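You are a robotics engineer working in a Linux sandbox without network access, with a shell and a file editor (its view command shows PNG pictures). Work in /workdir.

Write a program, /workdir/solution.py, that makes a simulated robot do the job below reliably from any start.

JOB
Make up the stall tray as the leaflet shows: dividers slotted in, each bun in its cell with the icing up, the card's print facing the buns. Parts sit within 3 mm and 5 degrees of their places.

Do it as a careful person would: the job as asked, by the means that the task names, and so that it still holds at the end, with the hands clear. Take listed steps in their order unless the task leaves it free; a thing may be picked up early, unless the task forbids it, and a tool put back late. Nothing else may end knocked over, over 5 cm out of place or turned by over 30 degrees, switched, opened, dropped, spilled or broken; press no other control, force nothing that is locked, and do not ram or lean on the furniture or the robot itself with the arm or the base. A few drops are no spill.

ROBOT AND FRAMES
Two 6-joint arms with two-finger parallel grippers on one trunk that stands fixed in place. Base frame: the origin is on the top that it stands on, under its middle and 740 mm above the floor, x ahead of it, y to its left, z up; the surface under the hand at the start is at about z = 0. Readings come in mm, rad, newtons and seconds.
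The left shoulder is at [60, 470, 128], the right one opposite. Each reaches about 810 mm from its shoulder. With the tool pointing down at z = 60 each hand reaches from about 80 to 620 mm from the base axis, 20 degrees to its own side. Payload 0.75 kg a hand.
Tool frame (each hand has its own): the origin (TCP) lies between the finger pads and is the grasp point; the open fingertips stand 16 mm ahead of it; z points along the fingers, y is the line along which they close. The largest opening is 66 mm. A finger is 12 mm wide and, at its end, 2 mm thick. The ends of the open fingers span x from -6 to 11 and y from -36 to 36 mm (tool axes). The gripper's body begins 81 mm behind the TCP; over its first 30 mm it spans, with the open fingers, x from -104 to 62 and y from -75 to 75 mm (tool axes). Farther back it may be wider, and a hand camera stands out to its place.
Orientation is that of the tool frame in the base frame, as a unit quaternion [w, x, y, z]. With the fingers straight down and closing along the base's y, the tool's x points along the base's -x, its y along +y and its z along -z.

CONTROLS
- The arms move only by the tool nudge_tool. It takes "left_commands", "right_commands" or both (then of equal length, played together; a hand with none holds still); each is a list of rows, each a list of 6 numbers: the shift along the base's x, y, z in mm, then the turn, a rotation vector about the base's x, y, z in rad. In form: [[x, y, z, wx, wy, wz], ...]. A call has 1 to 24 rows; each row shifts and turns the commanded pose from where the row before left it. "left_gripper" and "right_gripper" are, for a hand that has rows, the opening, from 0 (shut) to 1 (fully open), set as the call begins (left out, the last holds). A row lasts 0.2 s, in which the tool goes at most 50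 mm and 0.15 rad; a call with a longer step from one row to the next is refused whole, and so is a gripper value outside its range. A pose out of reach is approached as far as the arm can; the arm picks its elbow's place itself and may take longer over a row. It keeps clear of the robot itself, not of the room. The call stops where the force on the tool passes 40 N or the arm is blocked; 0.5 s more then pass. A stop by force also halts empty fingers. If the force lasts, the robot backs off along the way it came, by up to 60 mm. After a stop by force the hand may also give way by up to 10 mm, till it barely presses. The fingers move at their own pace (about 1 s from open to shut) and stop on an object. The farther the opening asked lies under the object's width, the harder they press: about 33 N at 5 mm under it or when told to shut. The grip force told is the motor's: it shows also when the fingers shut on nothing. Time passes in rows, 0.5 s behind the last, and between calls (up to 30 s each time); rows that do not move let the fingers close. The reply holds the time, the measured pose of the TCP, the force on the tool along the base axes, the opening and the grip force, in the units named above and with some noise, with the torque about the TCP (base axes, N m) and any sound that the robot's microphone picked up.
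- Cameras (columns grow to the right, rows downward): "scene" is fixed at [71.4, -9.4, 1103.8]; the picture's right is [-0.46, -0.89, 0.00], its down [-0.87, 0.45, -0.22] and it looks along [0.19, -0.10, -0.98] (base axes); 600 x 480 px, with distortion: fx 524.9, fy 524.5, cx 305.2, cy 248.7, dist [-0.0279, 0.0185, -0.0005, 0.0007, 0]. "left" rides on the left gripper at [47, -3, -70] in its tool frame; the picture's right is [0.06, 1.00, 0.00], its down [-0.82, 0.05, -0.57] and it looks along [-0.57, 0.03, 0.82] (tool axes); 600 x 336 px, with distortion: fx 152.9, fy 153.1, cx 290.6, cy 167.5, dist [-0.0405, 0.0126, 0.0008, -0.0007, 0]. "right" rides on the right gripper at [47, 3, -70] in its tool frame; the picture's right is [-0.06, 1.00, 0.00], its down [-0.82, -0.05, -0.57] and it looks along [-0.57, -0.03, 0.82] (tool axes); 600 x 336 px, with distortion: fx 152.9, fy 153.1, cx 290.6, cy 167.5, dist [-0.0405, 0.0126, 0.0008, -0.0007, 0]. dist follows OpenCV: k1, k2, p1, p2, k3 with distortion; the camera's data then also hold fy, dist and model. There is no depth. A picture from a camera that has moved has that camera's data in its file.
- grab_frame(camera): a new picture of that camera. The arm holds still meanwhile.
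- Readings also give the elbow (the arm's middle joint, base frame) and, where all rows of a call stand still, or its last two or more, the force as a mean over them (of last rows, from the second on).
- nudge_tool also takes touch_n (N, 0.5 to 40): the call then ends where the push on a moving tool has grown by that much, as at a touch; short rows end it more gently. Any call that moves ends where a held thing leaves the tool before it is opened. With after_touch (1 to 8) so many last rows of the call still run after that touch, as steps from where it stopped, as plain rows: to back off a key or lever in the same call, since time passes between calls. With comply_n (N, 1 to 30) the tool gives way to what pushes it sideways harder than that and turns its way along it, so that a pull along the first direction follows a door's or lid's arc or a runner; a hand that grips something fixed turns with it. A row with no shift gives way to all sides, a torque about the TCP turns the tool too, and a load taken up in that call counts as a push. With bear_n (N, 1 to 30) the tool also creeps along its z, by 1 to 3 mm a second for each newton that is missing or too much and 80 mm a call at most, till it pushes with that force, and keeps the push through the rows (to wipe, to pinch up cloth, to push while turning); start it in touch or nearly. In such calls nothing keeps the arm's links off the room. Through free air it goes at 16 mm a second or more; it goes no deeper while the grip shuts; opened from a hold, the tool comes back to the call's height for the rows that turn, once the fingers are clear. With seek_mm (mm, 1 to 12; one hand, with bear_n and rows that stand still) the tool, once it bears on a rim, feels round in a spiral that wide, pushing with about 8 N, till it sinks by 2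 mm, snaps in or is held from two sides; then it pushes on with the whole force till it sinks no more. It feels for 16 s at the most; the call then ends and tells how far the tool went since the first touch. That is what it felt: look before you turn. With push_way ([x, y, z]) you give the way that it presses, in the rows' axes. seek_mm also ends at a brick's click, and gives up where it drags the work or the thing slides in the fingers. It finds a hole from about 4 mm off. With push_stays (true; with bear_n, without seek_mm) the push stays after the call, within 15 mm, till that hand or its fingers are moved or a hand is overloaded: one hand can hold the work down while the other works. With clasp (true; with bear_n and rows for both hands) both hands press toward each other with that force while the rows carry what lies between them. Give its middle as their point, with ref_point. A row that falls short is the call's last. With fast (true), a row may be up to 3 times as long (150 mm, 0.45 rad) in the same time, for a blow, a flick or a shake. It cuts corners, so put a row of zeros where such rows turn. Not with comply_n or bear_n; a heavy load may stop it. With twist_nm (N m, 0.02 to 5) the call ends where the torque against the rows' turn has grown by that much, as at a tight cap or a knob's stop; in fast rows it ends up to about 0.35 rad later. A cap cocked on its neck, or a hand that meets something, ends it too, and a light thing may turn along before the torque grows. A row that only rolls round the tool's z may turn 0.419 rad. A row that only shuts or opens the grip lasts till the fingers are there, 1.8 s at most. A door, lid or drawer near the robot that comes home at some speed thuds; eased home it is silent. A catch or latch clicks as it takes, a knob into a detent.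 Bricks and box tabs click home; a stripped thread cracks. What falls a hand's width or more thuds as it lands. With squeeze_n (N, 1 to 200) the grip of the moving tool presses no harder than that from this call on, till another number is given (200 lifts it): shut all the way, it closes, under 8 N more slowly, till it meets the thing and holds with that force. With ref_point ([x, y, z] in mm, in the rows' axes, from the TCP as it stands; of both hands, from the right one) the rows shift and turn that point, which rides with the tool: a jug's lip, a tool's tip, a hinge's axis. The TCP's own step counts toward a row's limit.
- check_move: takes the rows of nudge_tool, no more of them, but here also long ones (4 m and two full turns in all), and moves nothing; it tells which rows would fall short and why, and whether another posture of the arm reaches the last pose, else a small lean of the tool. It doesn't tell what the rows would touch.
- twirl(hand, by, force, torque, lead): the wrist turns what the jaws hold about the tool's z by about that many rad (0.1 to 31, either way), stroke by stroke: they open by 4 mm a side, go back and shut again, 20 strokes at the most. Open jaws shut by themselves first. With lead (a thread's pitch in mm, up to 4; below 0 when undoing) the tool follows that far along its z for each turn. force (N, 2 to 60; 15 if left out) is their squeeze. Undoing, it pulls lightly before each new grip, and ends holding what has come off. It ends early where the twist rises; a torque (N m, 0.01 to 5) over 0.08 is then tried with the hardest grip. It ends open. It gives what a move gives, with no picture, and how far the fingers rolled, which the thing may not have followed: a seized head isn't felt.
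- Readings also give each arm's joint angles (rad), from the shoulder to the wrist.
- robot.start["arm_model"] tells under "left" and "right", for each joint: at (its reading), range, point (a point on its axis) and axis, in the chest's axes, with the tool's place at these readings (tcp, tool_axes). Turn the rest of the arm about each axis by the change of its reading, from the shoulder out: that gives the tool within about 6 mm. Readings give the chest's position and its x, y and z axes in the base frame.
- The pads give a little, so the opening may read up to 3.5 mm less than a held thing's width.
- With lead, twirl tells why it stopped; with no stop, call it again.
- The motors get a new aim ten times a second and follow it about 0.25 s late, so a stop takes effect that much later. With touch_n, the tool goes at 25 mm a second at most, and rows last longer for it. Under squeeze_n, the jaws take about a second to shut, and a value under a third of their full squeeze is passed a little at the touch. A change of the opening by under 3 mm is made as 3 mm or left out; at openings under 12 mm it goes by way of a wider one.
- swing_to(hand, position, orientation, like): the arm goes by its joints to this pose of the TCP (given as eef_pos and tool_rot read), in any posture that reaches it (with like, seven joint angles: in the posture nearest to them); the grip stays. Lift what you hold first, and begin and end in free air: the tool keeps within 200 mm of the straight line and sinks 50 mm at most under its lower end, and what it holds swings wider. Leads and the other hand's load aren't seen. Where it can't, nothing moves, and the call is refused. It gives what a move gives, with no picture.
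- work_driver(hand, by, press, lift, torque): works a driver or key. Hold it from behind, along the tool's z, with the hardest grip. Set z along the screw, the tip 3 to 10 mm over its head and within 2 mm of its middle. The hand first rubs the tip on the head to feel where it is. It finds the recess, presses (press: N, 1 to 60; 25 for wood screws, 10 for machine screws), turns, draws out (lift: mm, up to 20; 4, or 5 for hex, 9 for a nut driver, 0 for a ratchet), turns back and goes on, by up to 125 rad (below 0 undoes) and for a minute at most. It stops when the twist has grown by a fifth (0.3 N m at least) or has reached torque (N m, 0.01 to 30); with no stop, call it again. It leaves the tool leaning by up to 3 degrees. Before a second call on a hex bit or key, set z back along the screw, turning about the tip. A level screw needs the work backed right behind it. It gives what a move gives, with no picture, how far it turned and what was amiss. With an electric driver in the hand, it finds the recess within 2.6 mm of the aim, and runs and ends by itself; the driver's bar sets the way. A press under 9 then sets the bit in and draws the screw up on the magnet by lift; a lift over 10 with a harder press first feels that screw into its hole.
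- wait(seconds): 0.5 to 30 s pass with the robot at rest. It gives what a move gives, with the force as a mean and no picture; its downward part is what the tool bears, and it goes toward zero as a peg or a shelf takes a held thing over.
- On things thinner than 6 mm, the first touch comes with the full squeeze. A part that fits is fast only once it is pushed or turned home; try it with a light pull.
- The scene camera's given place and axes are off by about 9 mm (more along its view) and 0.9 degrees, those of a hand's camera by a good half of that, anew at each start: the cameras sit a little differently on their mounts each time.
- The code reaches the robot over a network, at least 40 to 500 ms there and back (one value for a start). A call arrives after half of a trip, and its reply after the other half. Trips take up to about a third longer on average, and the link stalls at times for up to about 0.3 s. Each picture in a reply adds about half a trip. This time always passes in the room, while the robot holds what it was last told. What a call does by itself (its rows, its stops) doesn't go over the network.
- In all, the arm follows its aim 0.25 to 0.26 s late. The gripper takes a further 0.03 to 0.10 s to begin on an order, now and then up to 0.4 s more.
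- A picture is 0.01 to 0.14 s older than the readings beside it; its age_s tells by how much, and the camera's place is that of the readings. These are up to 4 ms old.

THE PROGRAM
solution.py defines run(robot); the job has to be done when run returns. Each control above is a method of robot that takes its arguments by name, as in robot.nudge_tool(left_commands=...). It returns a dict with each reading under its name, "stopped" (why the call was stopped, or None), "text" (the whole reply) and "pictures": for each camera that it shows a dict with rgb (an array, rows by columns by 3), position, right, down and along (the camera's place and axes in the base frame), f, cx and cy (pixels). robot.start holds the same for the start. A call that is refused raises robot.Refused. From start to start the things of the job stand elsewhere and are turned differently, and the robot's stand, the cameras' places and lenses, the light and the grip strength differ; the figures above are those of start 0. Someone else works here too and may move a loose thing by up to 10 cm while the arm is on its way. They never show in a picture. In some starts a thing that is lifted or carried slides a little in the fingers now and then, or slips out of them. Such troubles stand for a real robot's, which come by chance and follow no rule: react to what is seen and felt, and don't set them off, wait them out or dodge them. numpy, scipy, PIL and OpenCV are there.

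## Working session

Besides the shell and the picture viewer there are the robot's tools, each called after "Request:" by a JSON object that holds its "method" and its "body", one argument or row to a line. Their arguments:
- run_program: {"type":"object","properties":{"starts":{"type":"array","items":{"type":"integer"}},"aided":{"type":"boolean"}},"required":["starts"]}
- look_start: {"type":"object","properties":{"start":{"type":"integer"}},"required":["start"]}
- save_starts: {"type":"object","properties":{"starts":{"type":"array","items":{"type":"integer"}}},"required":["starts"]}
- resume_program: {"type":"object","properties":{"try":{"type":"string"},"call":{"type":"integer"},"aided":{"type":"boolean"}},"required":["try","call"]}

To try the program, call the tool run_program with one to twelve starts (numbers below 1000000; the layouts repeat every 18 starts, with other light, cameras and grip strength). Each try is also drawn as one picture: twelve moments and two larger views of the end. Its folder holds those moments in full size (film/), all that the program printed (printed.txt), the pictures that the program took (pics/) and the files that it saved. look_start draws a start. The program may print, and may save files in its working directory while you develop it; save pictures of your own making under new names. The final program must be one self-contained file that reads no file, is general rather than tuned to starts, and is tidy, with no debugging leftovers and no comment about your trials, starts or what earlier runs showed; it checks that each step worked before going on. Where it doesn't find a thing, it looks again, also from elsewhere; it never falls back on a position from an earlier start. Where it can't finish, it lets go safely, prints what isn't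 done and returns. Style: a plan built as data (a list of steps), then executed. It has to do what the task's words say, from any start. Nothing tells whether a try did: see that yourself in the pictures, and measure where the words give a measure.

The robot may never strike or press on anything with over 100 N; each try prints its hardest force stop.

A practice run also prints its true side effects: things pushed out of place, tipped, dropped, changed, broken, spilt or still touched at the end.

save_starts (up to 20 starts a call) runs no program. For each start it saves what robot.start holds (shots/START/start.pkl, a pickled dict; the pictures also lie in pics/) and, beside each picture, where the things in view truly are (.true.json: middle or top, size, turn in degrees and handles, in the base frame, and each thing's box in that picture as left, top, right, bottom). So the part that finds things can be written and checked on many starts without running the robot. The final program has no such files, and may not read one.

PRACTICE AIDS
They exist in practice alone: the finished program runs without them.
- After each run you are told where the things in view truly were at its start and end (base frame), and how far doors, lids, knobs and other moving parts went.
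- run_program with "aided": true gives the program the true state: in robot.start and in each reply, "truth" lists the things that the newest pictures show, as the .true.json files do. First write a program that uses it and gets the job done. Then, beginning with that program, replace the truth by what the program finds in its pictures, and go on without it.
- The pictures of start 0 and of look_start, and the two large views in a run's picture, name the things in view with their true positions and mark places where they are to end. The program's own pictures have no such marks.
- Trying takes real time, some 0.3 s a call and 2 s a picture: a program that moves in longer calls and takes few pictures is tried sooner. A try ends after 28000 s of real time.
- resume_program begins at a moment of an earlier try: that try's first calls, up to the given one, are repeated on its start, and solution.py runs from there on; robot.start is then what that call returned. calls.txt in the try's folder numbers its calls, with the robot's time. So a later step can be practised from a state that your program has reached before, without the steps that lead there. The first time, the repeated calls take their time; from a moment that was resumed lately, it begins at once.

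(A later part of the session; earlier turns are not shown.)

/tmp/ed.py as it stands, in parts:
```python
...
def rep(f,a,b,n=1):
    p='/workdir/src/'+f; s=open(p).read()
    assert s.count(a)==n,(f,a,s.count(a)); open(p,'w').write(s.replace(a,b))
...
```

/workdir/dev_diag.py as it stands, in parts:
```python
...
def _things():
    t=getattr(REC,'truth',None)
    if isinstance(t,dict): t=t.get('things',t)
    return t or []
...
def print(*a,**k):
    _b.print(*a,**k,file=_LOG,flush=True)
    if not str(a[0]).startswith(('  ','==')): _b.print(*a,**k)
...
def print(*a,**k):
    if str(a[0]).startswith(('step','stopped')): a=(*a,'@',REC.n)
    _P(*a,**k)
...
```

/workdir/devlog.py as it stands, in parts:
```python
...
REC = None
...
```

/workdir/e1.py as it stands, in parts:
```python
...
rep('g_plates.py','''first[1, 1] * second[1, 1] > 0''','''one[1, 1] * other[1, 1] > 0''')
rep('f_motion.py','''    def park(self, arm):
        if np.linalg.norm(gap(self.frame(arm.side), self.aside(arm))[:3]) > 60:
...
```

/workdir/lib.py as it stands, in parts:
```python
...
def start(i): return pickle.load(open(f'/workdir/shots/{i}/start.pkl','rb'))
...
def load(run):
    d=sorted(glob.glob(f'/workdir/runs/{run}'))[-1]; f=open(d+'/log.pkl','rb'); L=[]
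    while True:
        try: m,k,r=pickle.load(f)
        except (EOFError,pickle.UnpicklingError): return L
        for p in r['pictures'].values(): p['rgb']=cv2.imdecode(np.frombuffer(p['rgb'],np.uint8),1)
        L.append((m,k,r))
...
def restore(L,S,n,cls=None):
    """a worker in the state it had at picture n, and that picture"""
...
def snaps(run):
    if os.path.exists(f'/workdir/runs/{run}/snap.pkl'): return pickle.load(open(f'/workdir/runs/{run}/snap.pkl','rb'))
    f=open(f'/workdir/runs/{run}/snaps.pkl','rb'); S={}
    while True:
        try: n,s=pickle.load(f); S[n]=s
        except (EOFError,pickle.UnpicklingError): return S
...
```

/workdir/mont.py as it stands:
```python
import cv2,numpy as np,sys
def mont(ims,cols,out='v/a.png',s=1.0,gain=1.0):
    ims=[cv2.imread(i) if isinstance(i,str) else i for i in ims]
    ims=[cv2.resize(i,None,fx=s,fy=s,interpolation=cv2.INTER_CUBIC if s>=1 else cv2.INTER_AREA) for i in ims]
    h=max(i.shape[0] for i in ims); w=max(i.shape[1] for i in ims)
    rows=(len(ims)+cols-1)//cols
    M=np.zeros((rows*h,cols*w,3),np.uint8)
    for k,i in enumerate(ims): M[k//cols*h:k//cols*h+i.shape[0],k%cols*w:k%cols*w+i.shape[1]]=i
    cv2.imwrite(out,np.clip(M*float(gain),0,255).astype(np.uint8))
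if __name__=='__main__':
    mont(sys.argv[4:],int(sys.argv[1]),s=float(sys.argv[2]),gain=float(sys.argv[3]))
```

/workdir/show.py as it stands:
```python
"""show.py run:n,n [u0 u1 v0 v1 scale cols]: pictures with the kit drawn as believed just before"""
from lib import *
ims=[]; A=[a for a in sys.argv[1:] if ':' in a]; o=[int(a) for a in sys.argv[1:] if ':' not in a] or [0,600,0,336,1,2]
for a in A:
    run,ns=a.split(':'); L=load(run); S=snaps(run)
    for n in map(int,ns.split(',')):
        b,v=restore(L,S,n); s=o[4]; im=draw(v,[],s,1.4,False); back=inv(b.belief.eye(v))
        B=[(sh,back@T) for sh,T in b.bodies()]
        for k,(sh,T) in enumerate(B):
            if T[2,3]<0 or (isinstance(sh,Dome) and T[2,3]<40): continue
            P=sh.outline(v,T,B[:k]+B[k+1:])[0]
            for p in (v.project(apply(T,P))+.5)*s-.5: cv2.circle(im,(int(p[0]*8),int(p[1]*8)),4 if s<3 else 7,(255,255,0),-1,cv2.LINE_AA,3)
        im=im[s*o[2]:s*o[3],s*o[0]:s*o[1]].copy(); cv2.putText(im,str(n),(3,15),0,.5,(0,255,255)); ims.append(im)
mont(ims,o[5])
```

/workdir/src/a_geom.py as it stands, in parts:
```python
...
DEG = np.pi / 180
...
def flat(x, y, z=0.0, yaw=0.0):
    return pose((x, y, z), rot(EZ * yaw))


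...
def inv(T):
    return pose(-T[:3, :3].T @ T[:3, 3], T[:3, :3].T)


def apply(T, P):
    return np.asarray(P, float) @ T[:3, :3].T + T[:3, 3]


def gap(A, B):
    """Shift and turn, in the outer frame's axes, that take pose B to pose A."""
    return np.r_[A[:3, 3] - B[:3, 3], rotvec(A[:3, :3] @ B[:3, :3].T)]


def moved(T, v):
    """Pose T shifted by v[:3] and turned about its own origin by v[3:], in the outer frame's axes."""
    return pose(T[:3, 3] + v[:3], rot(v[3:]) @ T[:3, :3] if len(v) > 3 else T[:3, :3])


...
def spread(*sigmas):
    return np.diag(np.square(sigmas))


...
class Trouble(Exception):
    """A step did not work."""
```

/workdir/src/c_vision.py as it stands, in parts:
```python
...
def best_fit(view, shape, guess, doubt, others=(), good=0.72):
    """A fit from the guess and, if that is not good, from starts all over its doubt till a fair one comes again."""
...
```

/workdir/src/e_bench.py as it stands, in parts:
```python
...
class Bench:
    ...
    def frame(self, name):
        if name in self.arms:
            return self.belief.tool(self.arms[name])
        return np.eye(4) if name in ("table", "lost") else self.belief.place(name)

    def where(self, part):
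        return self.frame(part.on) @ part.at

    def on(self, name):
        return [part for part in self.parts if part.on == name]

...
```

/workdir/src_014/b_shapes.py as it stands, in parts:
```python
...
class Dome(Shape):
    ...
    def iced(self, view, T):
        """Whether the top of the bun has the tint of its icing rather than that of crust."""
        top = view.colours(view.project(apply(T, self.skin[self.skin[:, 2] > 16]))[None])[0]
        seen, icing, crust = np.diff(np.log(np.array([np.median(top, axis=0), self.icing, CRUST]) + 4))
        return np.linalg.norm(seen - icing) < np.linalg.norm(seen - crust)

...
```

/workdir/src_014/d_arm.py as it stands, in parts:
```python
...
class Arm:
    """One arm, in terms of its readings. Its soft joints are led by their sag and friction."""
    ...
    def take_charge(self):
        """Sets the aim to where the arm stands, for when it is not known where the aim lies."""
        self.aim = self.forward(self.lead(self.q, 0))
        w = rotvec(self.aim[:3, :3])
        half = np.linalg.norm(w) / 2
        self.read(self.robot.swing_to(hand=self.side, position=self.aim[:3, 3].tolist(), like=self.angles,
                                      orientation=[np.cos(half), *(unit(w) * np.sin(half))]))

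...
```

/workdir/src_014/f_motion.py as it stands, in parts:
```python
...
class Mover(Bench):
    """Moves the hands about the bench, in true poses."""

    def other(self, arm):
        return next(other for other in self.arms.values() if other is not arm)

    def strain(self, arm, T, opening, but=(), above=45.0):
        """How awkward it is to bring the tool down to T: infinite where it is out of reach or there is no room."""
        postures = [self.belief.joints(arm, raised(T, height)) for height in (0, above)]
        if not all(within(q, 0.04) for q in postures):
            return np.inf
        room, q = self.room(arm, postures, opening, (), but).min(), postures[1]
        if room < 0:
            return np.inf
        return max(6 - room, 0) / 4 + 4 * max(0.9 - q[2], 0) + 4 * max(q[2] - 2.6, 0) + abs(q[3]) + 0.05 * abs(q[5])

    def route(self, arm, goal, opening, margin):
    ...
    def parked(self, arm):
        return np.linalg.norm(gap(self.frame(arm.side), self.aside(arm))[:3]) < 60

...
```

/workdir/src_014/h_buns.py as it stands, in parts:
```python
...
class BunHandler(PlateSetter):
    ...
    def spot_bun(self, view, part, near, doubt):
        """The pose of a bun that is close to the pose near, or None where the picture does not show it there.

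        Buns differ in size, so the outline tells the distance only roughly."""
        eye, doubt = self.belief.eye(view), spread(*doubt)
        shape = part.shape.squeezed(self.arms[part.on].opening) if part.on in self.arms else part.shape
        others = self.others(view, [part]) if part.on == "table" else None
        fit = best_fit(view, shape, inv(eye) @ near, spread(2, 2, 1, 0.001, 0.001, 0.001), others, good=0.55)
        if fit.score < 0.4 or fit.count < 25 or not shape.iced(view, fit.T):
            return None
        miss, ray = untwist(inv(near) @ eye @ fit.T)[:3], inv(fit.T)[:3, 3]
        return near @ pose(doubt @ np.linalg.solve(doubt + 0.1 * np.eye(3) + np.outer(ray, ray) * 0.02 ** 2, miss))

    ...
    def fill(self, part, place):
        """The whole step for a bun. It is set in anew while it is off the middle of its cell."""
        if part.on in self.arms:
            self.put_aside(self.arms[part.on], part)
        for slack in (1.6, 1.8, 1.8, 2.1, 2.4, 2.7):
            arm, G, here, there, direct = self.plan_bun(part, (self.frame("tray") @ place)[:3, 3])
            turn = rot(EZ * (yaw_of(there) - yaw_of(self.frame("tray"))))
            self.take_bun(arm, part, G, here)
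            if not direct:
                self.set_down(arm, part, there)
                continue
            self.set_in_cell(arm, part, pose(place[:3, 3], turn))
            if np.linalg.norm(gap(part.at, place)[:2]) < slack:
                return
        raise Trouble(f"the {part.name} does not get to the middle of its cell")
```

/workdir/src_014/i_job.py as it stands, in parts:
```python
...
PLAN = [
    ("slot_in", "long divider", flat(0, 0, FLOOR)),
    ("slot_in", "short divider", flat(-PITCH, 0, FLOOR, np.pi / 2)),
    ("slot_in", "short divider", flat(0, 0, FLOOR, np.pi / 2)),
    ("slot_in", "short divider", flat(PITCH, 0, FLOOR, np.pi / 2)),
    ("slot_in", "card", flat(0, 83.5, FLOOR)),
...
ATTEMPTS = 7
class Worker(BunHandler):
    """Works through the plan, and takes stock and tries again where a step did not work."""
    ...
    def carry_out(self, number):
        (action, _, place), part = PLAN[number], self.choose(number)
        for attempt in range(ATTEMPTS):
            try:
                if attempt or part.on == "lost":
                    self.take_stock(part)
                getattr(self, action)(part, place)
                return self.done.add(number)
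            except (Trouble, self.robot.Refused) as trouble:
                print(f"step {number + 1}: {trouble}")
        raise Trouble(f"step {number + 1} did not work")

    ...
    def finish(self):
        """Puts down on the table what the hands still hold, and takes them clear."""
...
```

View /workdir/v/a.png

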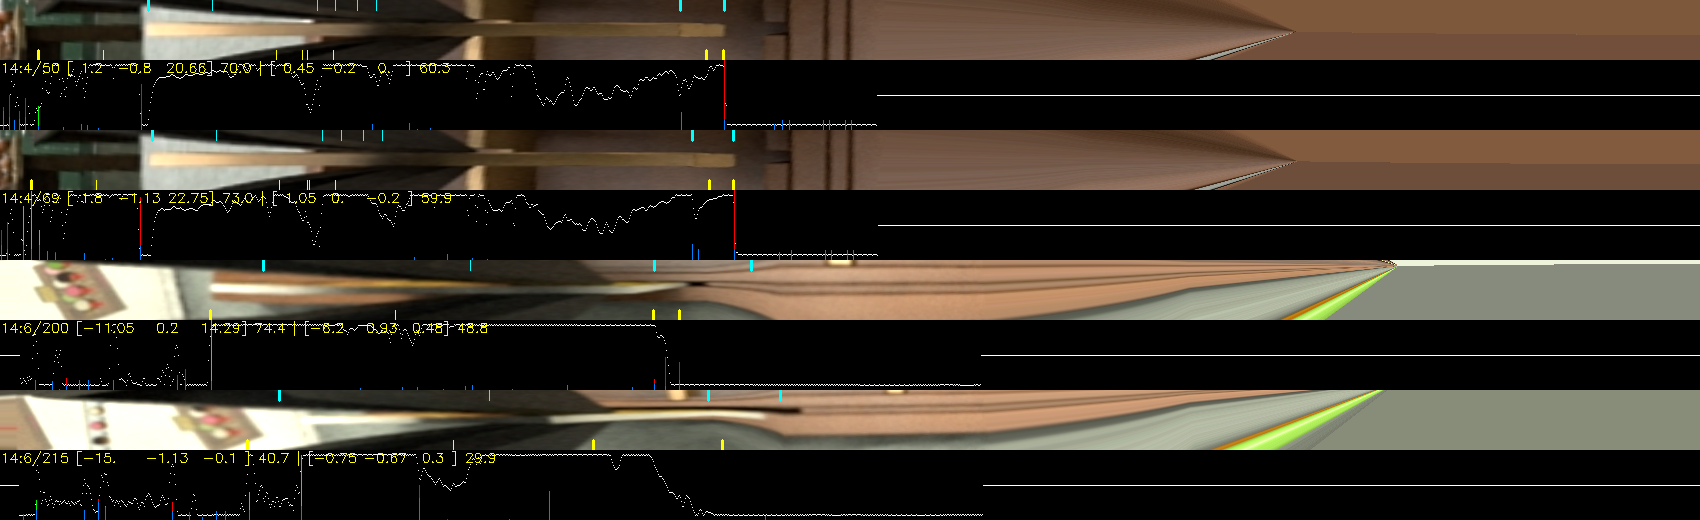

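```bash
cd /workdir && python3 show.py 014_start11:354,356,306,232 150 450 40 300 3 2; cat t53.py bunset.py
```

```text
import re,glob,sys,numpy as np
np.set_printoptions(precision=2,suppress=True,linewidth=190)
R=[]
for pat in sys.argv[1:]:
  for f in sorted(glob.glob(f'runs/{pat}/diag.txt')):
    o=[]
    for l in open(f):
        if l.startswith('== step'): name=l.split()[3]
        m=re.search(r'(\d+) check \[(.*)\] true \[(.*)\]',l)
        if m:
            a,b=[np.array(x.split(),float)[:2] for x in m.groups()[1:]]; R.append((name,a,b)); o.append('%s%.1f/%.1f'%(name[:2],np.linalg.norm(a),np.linalg.norm(b)))
    print(f.split('/')[1],*o)
A=np.array([r[1] for r in R]); B=np.array([r[2] for r in R]); print(len(R),'true sd',B.std(0),'mean',B.mean(0),'meas-true sd',(A-B).std(0),'mean',(A-B).mean(0))
for n in set(r[0] for r in R): print(n,np.array([r[1]-r[2] for r in R if r[0]==n]).std(0))
"""bunset.py OUT RUN... : close-ups of buns with their true pose in the camera (through the tray's fit)"""
from lib import *
out=[]
for run in sys.argv[2:]:
  L=load(run); S=snaps(run)
  for n in sorted(S):
    s=S[n]
    if s['cam']=='scene' or s['caller'] not in('seen_off','set_in_cell','check_bun','hover') : continue
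    b,v=restore(L,S,n); tr=[t for t in s['truth'] if 'tray' in t['name']]
    if not tr: continue
    Tt=flat(*tr[0]['centre'][:2],0,tr[0]['yaw']*DEG)@flat(0,-8.1)
    f=Fit(v,b.fixture('tray'),*b.belief.expect(v,'tray'),b.others(v,['tray']),WIDE)
    H=b.frame(v.camera); t=min([t for t in s['truth'] if 'bun' in t['name']],key=lambda t:np.linalg.norm(t['centre']-H[:3,3]))
    T=f.T@inv(Tt)@pose(t['centre'],rot(EZ*(yaw_of(H@flat(0,0,0,np.pi/2))-np.pi/2)))
    part=min([p for p in b.parts if p.name==t['name'] and p.on!='lost'],key=lambda p:np.linalg.norm(b.where(p)[:3,3]-H[:3,3]))
    nm={TRAY:'TRAY',STAND:'STAND',LONG:'LONG',SHORT:'SHORT',CARD:'CARD'}
    oth=[(nm[sh],f.T@inv(inv(b.belief.eye(v))@b.frame('tray'))@X) for sh,X in b.others(v,[part]) if sh in nm]
    pic=dict(L[n][2]['pictures'][v.camera]); pic['rgb']=cv2.imencode('.png',pic['rgb'])[1]
    out.append(dict(run=run,n=n,cam=v.camera,pic=pic,free=np.packbits(v.free),T=T,tray=f.T,name=t['name'],held=b.arms[v.camera].opening<58,opening=b.arms[v.camera].opening,tilt=t['tilt'],others=oth,rel=apply(inv(Tt),t['centre']),mount=b.arms[v.camera].mount))
pickle.dump(out,open(sys.argv[1],'wb')); print(len(out))
```

View /workdir/v/a.png

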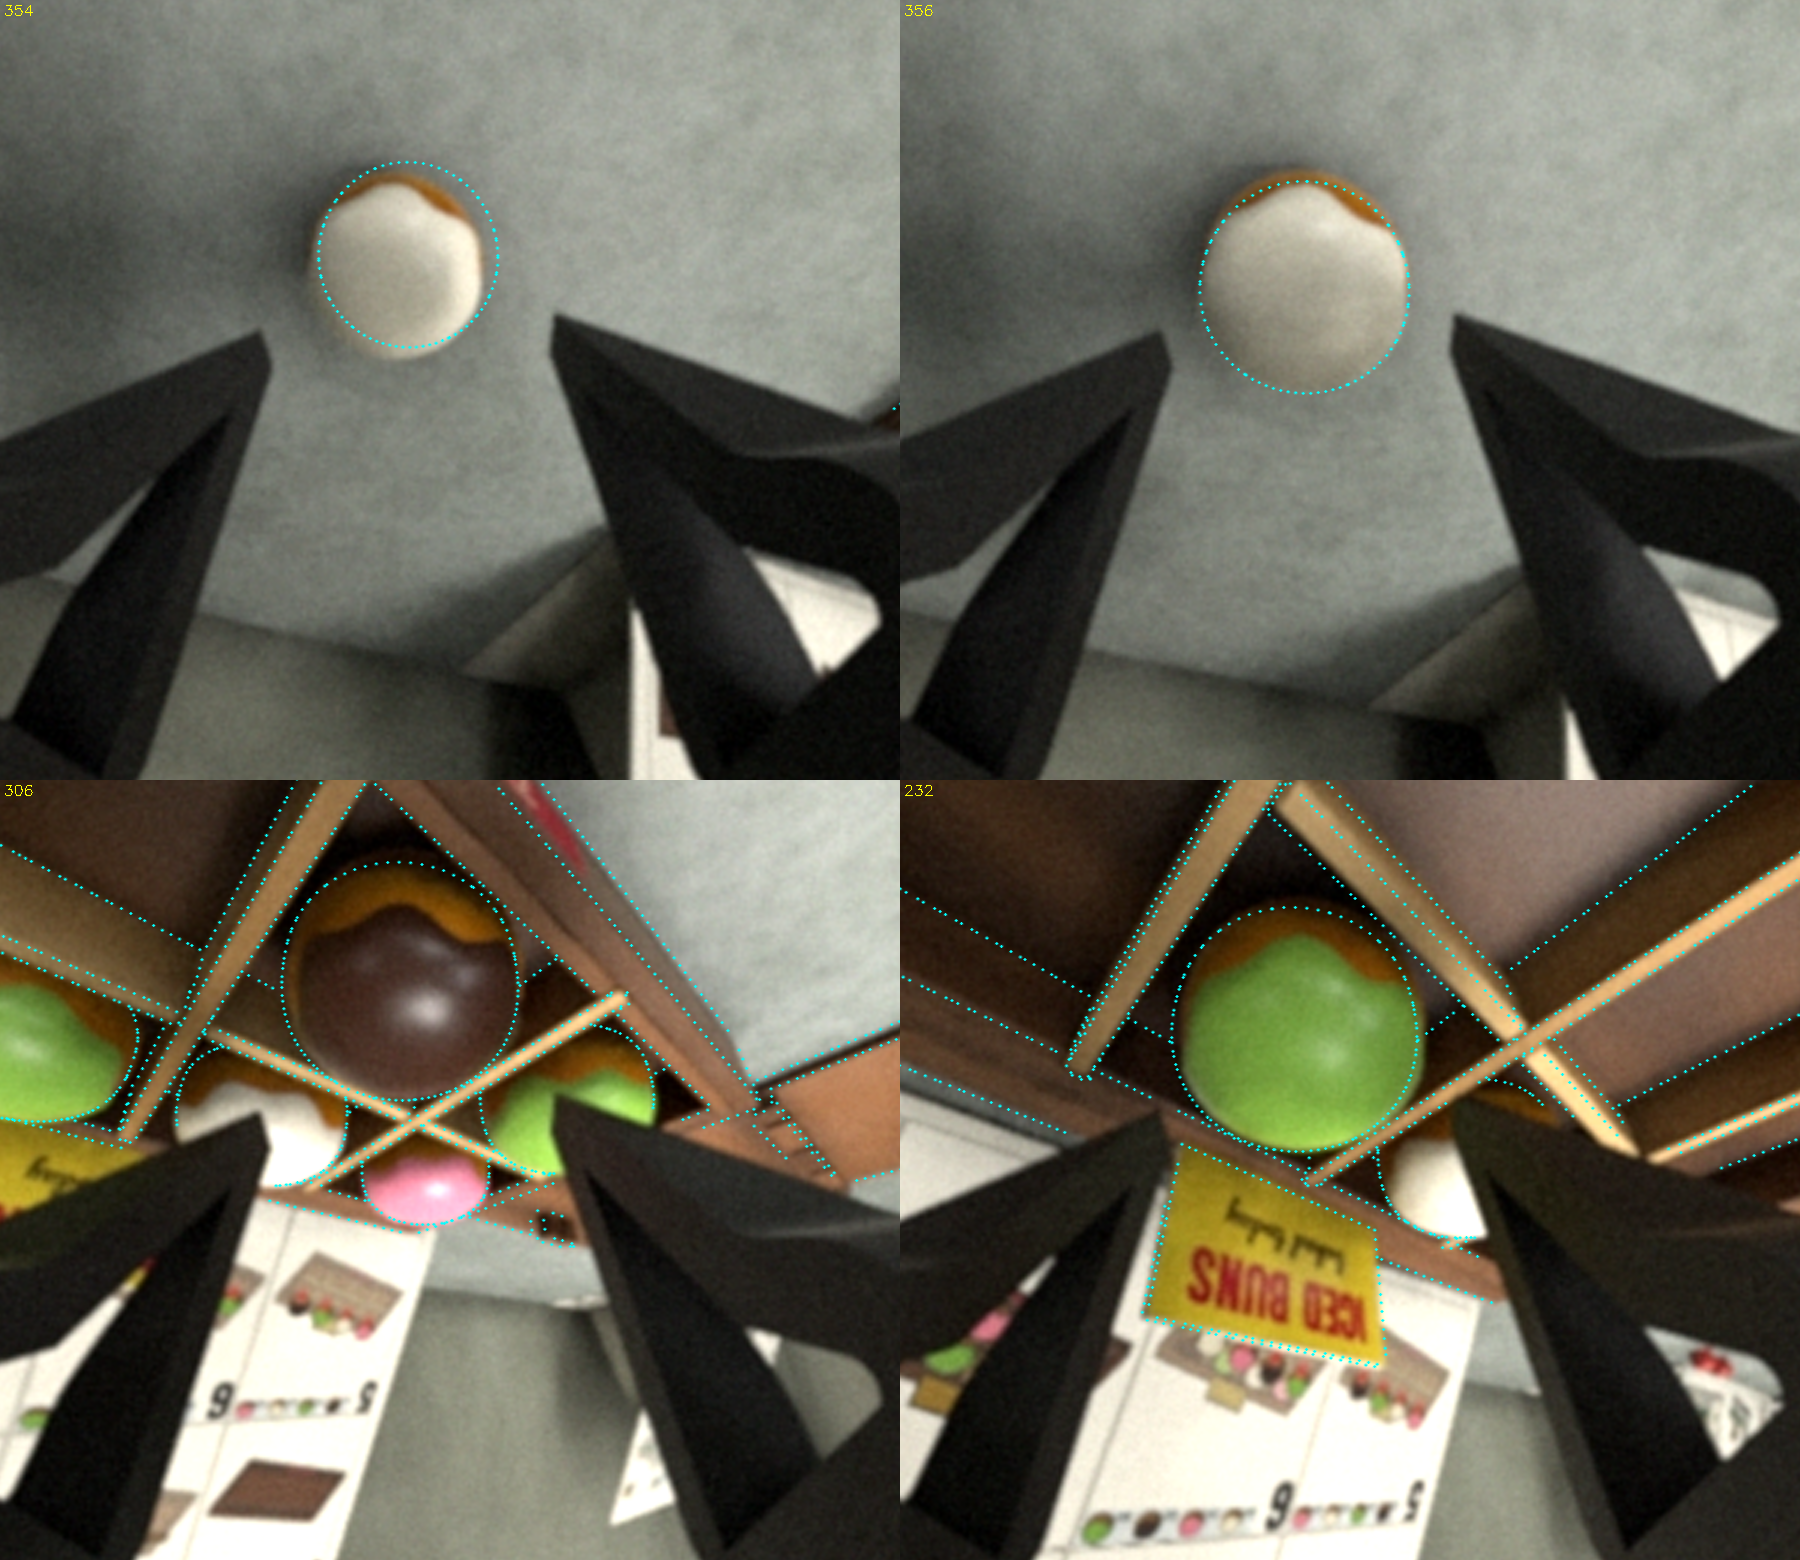

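```bash
cd /workdir && cat > t66.py <<'E'
"""table buns: scores in take_bun's looks, and with the guess put beside the bun"""
from lib import *
import collections
R=collections.defaultdict(list)
for run in sys.argv[1:]:
    L=load(run); S=snaps(run)
    for n in sorted(S):
        if S[n]['caller']!='take_bun': continue
        b,v=restore(L,S,n); H=b.frame(v.camera)
        if b.on(v.camera): continue
        part=min([p for p in b.parts if isinstance(p.shape,Dome) and p.on!='lost'],key=lambda p:np.linalg.norm(b.where(p)[:3,3]-apply(H,[0,0,50])))
        if part.on!='table' or H[2,3]>75: continue
        eye=b.belief.eye(v); oth=b.others(v,[part]); o=[]
        for off in (0,25,80):
          for others in (oth,None):
            g=inv(eye)@moved(part.at,off*H[:3,0]*[1,1,0]); f=best_fit(v,part.shape,g,spread(2,2,1,.001,.001,.001),others,good=.55)
            o.append(f.score*part.shape.iced(v,f.T)*(np.linalg.norm(gap(f.T,g)[:3])<12))
        R[part.name].append(o)
        if o[0]<.5: print(run,n,part.name,np.round(o,2))
for k,o in R.items(): print(k,len(o),np.min(o,0)[:2],np.median(o,0)[:2],np.max(o,0)[2:])
E
(python3 t66.py 014_start11 014_start3 014_start4 014_start6 > o1.txt & python3 t66.py 014_start12 014_start13 014_start15 014_start16 > o2.txt; wait); cat o1.txt o2.txt
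cat > t67.py <<'E'
"""true place of each bun in the tray over time"""
from lib import *
for run in sys.argv[1:]:
    S=snaps(run); H={}
    for n in sorted(S):
        tr=[t for t in S[n]['truth'] if 'tray' in t['name']]
        if not tr: continue
        Tt=flat(*tr[0]['centre'][:2],0,tr[0]['yaw']*DEG)@flat(0,-8.1)
        for t in S[n]['truth']:
            p=apply(inv(Tt),t['centre'])
            for k,(a,name,place) in enumerate(PLAN):
                if name==t['name'] and a=='fill' and np.linalg.norm(p-place[:3,3])<6 and p[2]<25.5:
                    e=(n,*(p-place[:3,3])[:2].round(1).tolist(),t['tilt'],'y%d'%tr[0]['yaw'])
                    if k not in H or e[1:]!=H[k][-1][1:]: H.setdefault(k,[]).append(e)
    print(run)
    for k in H: print(' ',k+1,*H[k])
E
python3 t67.py 014_start11 014_start3 014_start12 | tr -d "',"; python3 t53.py '01[34]*'
```

```text
014_start11 356 vanilla bun [0.36 0.4  0.07 0.   0.01 0.05]
014_start11 365 vanilla bun [0.38 0.4  0.   0.1  0.   0.04]
014_start11 374 vanilla bun [0.36 0.41 0.   0.1  0.   0.02]
014_start11 383 vanilla bun [0.38 0.47 0.   0.09 0.   0.06]
014_start11 392 vanilla bun [0.39 0.42 0.   0.09 0.   0.03]
014_start11 401 vanilla bun [0.38 0.41 0.09 0.   0.   0.04]
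014_start11 410 vanilla bun [0.41 0.44 0.07 0.07 0.01 0.04]
014_start3 491 vanilla bun [0.49 0.53 0.04 0.05 0.   0.  ]
014_start4 199 strawberry bun [0.5  0.54 0.   0.   0.06 0.  ]
014_start4 283 pandan bun [0.44 0.7  0.   0.   0.   0.1 ]
014_start4 430 vanilla bun [0.47 0.43 0.   0.   0.   0.  ]
014_start6 303 vanilla bun [0.41 0.45 0.07 0.06 0.   0.02]
strawberry bun 10 [0.5  0.51] [0.61 0.61] [0.07 0.11 0.06 0.08]
vanilla bun 14 [0.36 0.4 ] [0.41 0.45] [0.14 0.22 0.13 0.21]
pandan bun 11 [0.44 0.56] [0.7  0.67] [0.07 0.09 0.29 0.36]
chocolate bun 8 [0.5  0.67] [0.74 0.73] [0.12 0.24 0.13 0.32]
014_start12 165 vanilla bun [0.42 0.48 0.07 0.16 0.04 0.15]
strawberry bun 10 [0.59 0.64] [0.69 0.73] [0.06 0.15 0.05 0.15]
vanilla bun 11 [0.42 0.48] [0.71 0.7 ] [0.09 0.16 0.13 0.16]
pandan bun 11 [0.6  0.53] [0.69 0.75] [0.07 0.24 0.08 0.21]
chocolate bun 9 [0.67 0.57] [0.72 0.72] [0.15 0.25 0.33 0.4 ]
014_start11
  6 (195 -0.1 0.3 0 y-92) (212 -1.0 -0.7 0 y-92) (232 -0.5 -1.5 0 y-93) (339 -0.6 -0.5 0 y-93) (351 -0.5 -1.5 0 y-93)
  7 (212 -0.0 0.9 0 y-92) (232 0.5 0.3 0 y-93) (339 1.5 0.3 0 y-93) (351 0.5 0.3 0 y-93)
  8 (232 -1.4 -1.1 0 y-93) (432 -2.4 -1.1 0 y-93)
  9 (255 -0.3 -0.2 0 y-93) (432 -1.3 -0.3 0 y-93)
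  10 (286 0.1 0.4 0 y-93) (351 0.2 -0.6 0 y-93)
  11 (306 -0.6 -1.9 0 y-93) (351 -0.6 -2.9 0 y-93)
  12 (330 0.5 -3.1 0 y-93) (351 0.4 -1.1 0 y-93)
  13 (432 -0.5 -1.3 0 y-93)
014_start3
  6 (260 -0.6 0.8 0 y-87) (277 -0.7 -0.2 0 y-87) (321 0.3 -0.2 0 y-87) (420 -0.7 -0.2 0 y-87)
  7 (295 0.4 0.0 0 y-87) (321 1.4 -0.1 0 y-87) (420 0.4 0.0 0 y-87)
  8 (321 1.5 -0.8 0 y-87) (420 0.5 -0.8 0 y-87)
  9 (335 0.6 -0.5 0 y-87) (340 1.6 0.4 0 y-87) (361 0.6 0.5 0 y-87) (420 0.7 1.5 0 y-87)
  10 (394 -0.5 -0.3 0 y-87)
  11 (420 1.6 -1.2 0 y-87) (440 0.6 -0.1 0 y-87)
  12 (463 0.7 -0.9 0 y-87) (483 -0.3 0.2 0 y-87)
  13 (506 0.8 -0.7 0 y-87)
014_start12
  6 (157 -1.3 0.8 0 y-86) (236 -0.3 0.7 0 y-86)
  7 (193 -1.2 -0.2 0 y-86) (213 -1.1 0.8 0 y-86) (236 -1.2 -0.2 0 y-86) (330 -1.1 0.8 0 y-86)
  8 (213 1.1 0.6 0 y-86)
  9 (236 -0.7 0.7 0 y-86) (330 0.2 -0.4 0 y-86) (350 -0.8 -0.3 0 y-86)
  10 (269 -0.4 -0.4 0 y-86) (330 -0.3 0.5 0 y-86)
  11 (289 -1.1 0.6 0 y-86) (310 -1.2 -0.4 0 y-86) (330 -0.2 -0.5 0 y-86) (350 -1.1 0.6 0 y-86)
  12 (330 -1.0 -0.4 0 y-86)
  13 (350 -0.8 0.5 0 y-86)
013_start1 st0.3/0.5 va1.1/1.3 pa2.4/3.0 pa0.3/1.2 ch1.6/1.8 pa0.4/0.7 ch0.8/1.6 st0.9/0.4 va1.5/0.7
013_start14
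013_start2 st0.8/1.0 va1.1/1.0 pa1.2/1.0 ch2.7/2.2 ch1.8/1.0 pa2.1/2.2 pa0.2/0.0 ch1.9/2.2 ch0.5/1.0 st1.6/2.0 va1.5/1.4
013_start3
013_start6
013_start7 st1.0/1.4 va1.2/1.0 pa1.9/2.2 pa0.8/1.0 ch2.3/0.0 ch2.2/1.0 ch1.7/0.0 pa1.7/2.2 ch3.0/1.4 ch0.9/1.0 st1.5/1.4 va0.4/1.4
013_start8 st2.4/2.9 st0.2/0.5 va1.6/1.6 pa1.9/2.0 pa0.9/1.6
013_start9 st1.0/1.4 va0.7/1.8 pa1.1/0.6 ch1.6/0.6 pa1.1/1.3 ch1.5/1.4 st0.7/1.4 va1.0/1.1
014_start11 st0.3/0.3 va1.5/0.8 pa0.9/1.8 ch0.4/0.4 pa1.2/0.3 ch1.6/2.1 st2.7/3.2 st0.2/1.2 va1.4/1.5
014_start12 st0.9/1.4 va0.9/1.2 pa0.8/1.2 ch1.4/0.9 pa0.2/0.7 ch1.9/1.2 ch1.3/1.3 st0.4/1.2 va0.8/0.9
014_start13 st1.3/1.7 va0.6/1.7 pa1.3/0.6 ch1.4/1.0 pa0.5/0.7 ch1.4/1.0 st0.3/0.9 va0.7/1.7
014_start15 st1.3/2.0 va1.3/1.3 pa0.6/1.4 ch0.9/1.3 pa0.1/1.5 ch0.7/0.6 st0.3/0.6 va1.8/1.9 va0.9/0.9
014_start16 st0.3/0.5 va0.6/0.9 pa0.9/0.9 ch1.3/2.2 pa0.6/1.2 ch1.9/1.9 ch0.5/1.4 st0.7/1.2 va1.0/0.7
014_start3 st2.6/1.0 st0.5/0.8 va0.8/0.4 pa1.2/1.7 ch2.3/1.7 ch1.6/0.7 pa0.4/0.6 ch3.9/2.0 ch0.9/0.7 st1.6/1.2 st0.4/0.3 va1.4/1.1
014_start4 st0.3/1.6 va1.6/0.7 va0.2/0.7 pa1.7/1.6 pa0.7/1.2 ch3.0/1.3 ch1.0/0.3 pa0.4/1.3 ch0.1/0.9 st1.2/2.3 va1.3/1.0
014_start6 st1.6/1.0 va0.8/0.3 pa0.9/0.8 ch2.1/2.3 ch0.8/1.1 pa1.1/0.6 ch1.0/1.0 st1.5/1.7 va1.7/1.7 va2.0/2.3 va1.2/1.8
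123 true sd [0.92 1.02] mean [ 0.05 -0.04] meas-true sd [0.67 0.74] mean [0.14 0.07]
vanilla [0.65 0.85]
strawberry [0.57 0.64]
pandan [0.47 0.59]
chocolate [0.86 0.67]
```

```bash
cd /workdir && grep -h '!!' runs/01[1-4]*/diag.txt runs/01[1-4]*/printed.txt 2>/dev/null | grep -v "force on the\|40 N" | cut -c1-330 | sort | uniq | head -20; ls runs/014_start3; grep -il "someone\|moved by" runs/*/*.txt | head
```

```text
  !! call 268 None ["right joints allow a turn about the tool's z of: [2.967, -2.967]", 'heard: thud']
  !! call 47 stopped in row 10 (right hand): the held thing left the tool; the commanded pose is now the measured one ["right joints allow a turn about the tool's z of: [2.618, -3.316]", 'stopped in row 10 (right hand): the held thing left the tool; the commanded pose is now the measured one']
calls.txt
diag.txt
film
film.png
log.pkl
pics
printed.txt
snaps.pkl
solution.py
```

```bash
cd /workdir && cat > t68.py <<'E'
from lib import *
L=load('013_start6')
for n in range(42,50):
    m,k,r=L[n]; print(n,m,{a:(len(b) if isinstance(b,list) else b) for a,b in k.items()},r.get('right_eef_pos'),r.get('right_opening'),r.get('right_gripper_force'),r.get('stopped'))
    for t in r.get('truth',[]) if isinstance(r.get('truth'),list) else []:
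        if 'long' in t['name']: print('   ',t['centre'],t['yaw'],t['tilt'])
print(L[47][2]['text'])
E
python3 t68.py; grep -h "not where\|been moved" runs/01[2-4]*/printed.txt | sort | uniq -c | sort -rn | head -20
```

```text
42 nudge_tool {'right_commands': 20} [127.8, -7.6, 19.7] 10.1 0.0 None
    [137.0, 6.0, 11.0] 60.0 0
43 nudge_tool {'right_commands': 20} [159.8, 47.8, 18.5] 10.1 0.1 None
    [137.0, 6.0, 11.0] 60.0 0
44 nudge_tool {'right_commands': 1, 'right_gripper': 0.0, 'squeeze_n': 200} [159.5, 48.6, 18.3] 4.1 27.2 None
    [136.0, 7.0, 11.0] 60.0 0
45 nudge_tool {'right_commands': 15} [159.9, 49.9, 61.6] 4.1 27.0 None
    [136.0, 8.0, 54.0] 60.0 0
46 grab_frame {'camera': 'right'} None None None None
    [136.0, 8.0, 54.0] 60.0 0
47 nudge_tool {'right_commands': 15} [161.1, 51.0, 173.1] 0.0 19.9 stopped in row 10 (right hand): the held thing left the tool; the commanded pose is now the measured one
    [147.0, 24.0, 11.0] 61.0 0
48 swing_to {'hand': 'right', 'position': 3, 'like': 7, 'orientation': 4} [160.7, 49.9, 173.3] 0.0 20.1 None
    [147.0, 24.0, 11.0] 61.0 0
49 nudge_tool {'left_commands': 8} [160.9, 50.6, 173.0] 0.0 20.4 None
    [147.0, 24.0, 11.0] 61.0 0
time: 126.5
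left_eef_pos: [253.3, 477.1, 290.5]
left_tool_rot: [-0.002, -0.004, 1.0, 0.027]
left_wrist_force: [0.4, 0.3, 0.1]
left_moment: [0.02, 0.0, 0.0]
left_opening: 24.2
left_gripper_force: 0.1
left_joint angles: [0.019, -0.52, 0.0, 1.848, -0.056, 1.817, 0.014]
left_elbow: [-37.1, 472.2, 418.0]
right_eef_pos: [161.1, 51.0, 173.1]
right_tool_rot: [0.014, -0.509, 0.861, -0.014]
right_wrist_force: [0.4, 5.0, 0.8]
right_moment: [-0.09, 0.09, 0.03]
right_opening: 0.0
right_gripper_force: 19.9
right_joint angles: [1.395, 0.681, 0.0, 0.728, -0.04, 1.737, 0.319]
right_elbow: [100.8, -238.9, 323.9]
right joints allow a turn about the tool's z of: [2.618, -3.316]
chest position: [0.1, 0.2, 127.9]
chest axes: [[1.0, 0.0, 0.0], [0.0, 1.0, 0.0], [0.0, 0.0, 1.0]]
stopped in row 10 (right hand): the held thing left the tool; the commanded pose is now the measured one
      1 step 8: the pandan bun or its neighbour has been moved @ 257
      1 step 7: the tray is not where it was @ 213
      1 step 7: the tray is not where it was @ 209
      1 step 7: the tray is not where it was @ 205
      1 step 7: the tray is not where it was @ 201
      1 step 7: the tray is not where it was @ 197
      1 step 7: the tray is not where it was @ 193
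      1 step 7: the tray is not where it was @ 189
      1 step 5: the card is not where it was @ 156
      1 step 4: the short divider is not where it was @ 303
      1 step 4: the short divider is not where it was @ 280
      1 step 4: the short divider is not where it was @ 257
      1 step 4: the short divider is not where it was @ 234
      1 step 4: the short divider is not where it was @ 211
      1 step 4: the short divider is not where it was @ 188
      1 step 4: the short divider is not where it was @ 165
      1 step 4: the short divider is not where it was @ 142
      1 step 3: the tray is not where it was @ 77
      1 step 2: the tray is not where it was @ 51
      1 step 13: the vanilla bun is not where it was @ 401
```

```bash
cd /workdir && python3 - <<'E'
from ed import *
rep('h_buns.py','''        if fit.score < 0.4 or fit.count < 25 or''','''        if fit.score < (0.3 if others else 0.4) or fit.count < 25 or''')
rep('h_buns.py','for slack in (1.6, 1.8, 1.8, 2.1, 2.4, 2.7):','for slack in (1.5, 1.6, 1.8, 2.0, 2.3, 2.6):')
rep('f_motion.py','''        return max(6 - room, 0) / 4 + 4 * max(0.9 - q[2], 0) + 4 * max(q[2] - 2.6, 0) + abs(q[3]) + 0.05 * abs(q[5])
''','''        awkward = 4 * max(0.9 - q[2], 0) + 4 * max(q[2] - 2.6, 0) + abs(q[3]) + 0.05 * abs(q[5])
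        return max(6 - room, 0) / 4 + awkward + self.variety * self.dice.random()
''')
rep('f_motion.py','''    """Moves the hands about the bench, in true poses."""

''','''    """Moves the hands about the bench, in true poses. With variety, it also chooses ways that are not the best."""

    def __init__(self, robot):
        super().__init__(robot)
        self.variety, self.dice = 0.0, np.random.default_rng(0)

''')
rep('i_job.py','''        for attempt in range(ATTEMPTS):
            try:
''','''        for attempt in range(ATTEMPTS):
            self.variety = np.clip(attempt - 1, 0, 2)
            try:
''')
E
cat > dev_drop.py <<'E'


# ======== dev: lets go of things on purpose, to practise the recovery
_DR=dict(w=None,left=0,rng=None)
_send=Arm.send
def _dsend(s,aims,**o):
    w=_DR['w']; held=w.on(s.side) if w else []
    if held and _DR['left'] and len(aims)>8 and _sys._getframe(2).f_code.co_name=='reach' and not any(held[0].on==k and a is not s and a.opening<10 and not w.parked(a) for k,a in w.arms.items()) and _DR['rng'].random()<DROP_P:
        _DR['left']-=1; k=int(_DR['rng'].integers(4,len(aims))); _send(s,aims[:k],**o)
        z=w.where(held[0])[:3,3]; _send(s,[s.aim],**{s.side+'_gripper':min((s.opening+12)/66,1)}); _send(s,[s.aim],**{s.side+'_gripper':0.}); s.take_charge()
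        REC.grab_frame(camera='scene'); t=[t for t in _things() if t['name']==held[0].name]; t=min(t,key=lambda t:np.linalg.norm(t['centre'][:2]-z[:2])) if t else None
        print('DROP',REC.n,held[0].name,'from',z.round(),'tray',apply(inv(w.frame('tray')),z).round(),'stand',apply(inv(w.frame('stand')),z).round(),'->',t and (t['centre'],t['yaw'],t['tilt']),'open',s.opening)
        raise Trouble('let go on purpose')
    _send(s,aims,**o)
Arm.send=_dsend
_co=Worker.carry_out
def _dco(s,n):
    if _DR['rng'] is None: _DR['rng']=np.random.default_rng(int(abs(REC.start['right_eef_pos'][0])*10)+DROP_SEED)
    _DR['w']=s; _DR['left']=DROPS[n]
    try: _co(s,n)
    except Trouble as t:
        print('GAVE UP',t); _DR['left']=0; s.finish()
        if n<4: raise
Worker.carry_out=_dco
DROPS=[1,1,1,1,0,1,1,1,1,1,1,1,1]; DROP_P=.3; DROP_SEED=1
E
./build.sh dev dev_diag.py dev_drop.py && python3 names.py | head
```

```text
2162 solution.py
unused local i _merge
unused local beside __init__
unused local inner finger_points
unused local outer finger_points
unused local when paced
unused local carriers bodies
unused local kind genexpr
unused local back others
unused local spot search
unused local name find_buns
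```

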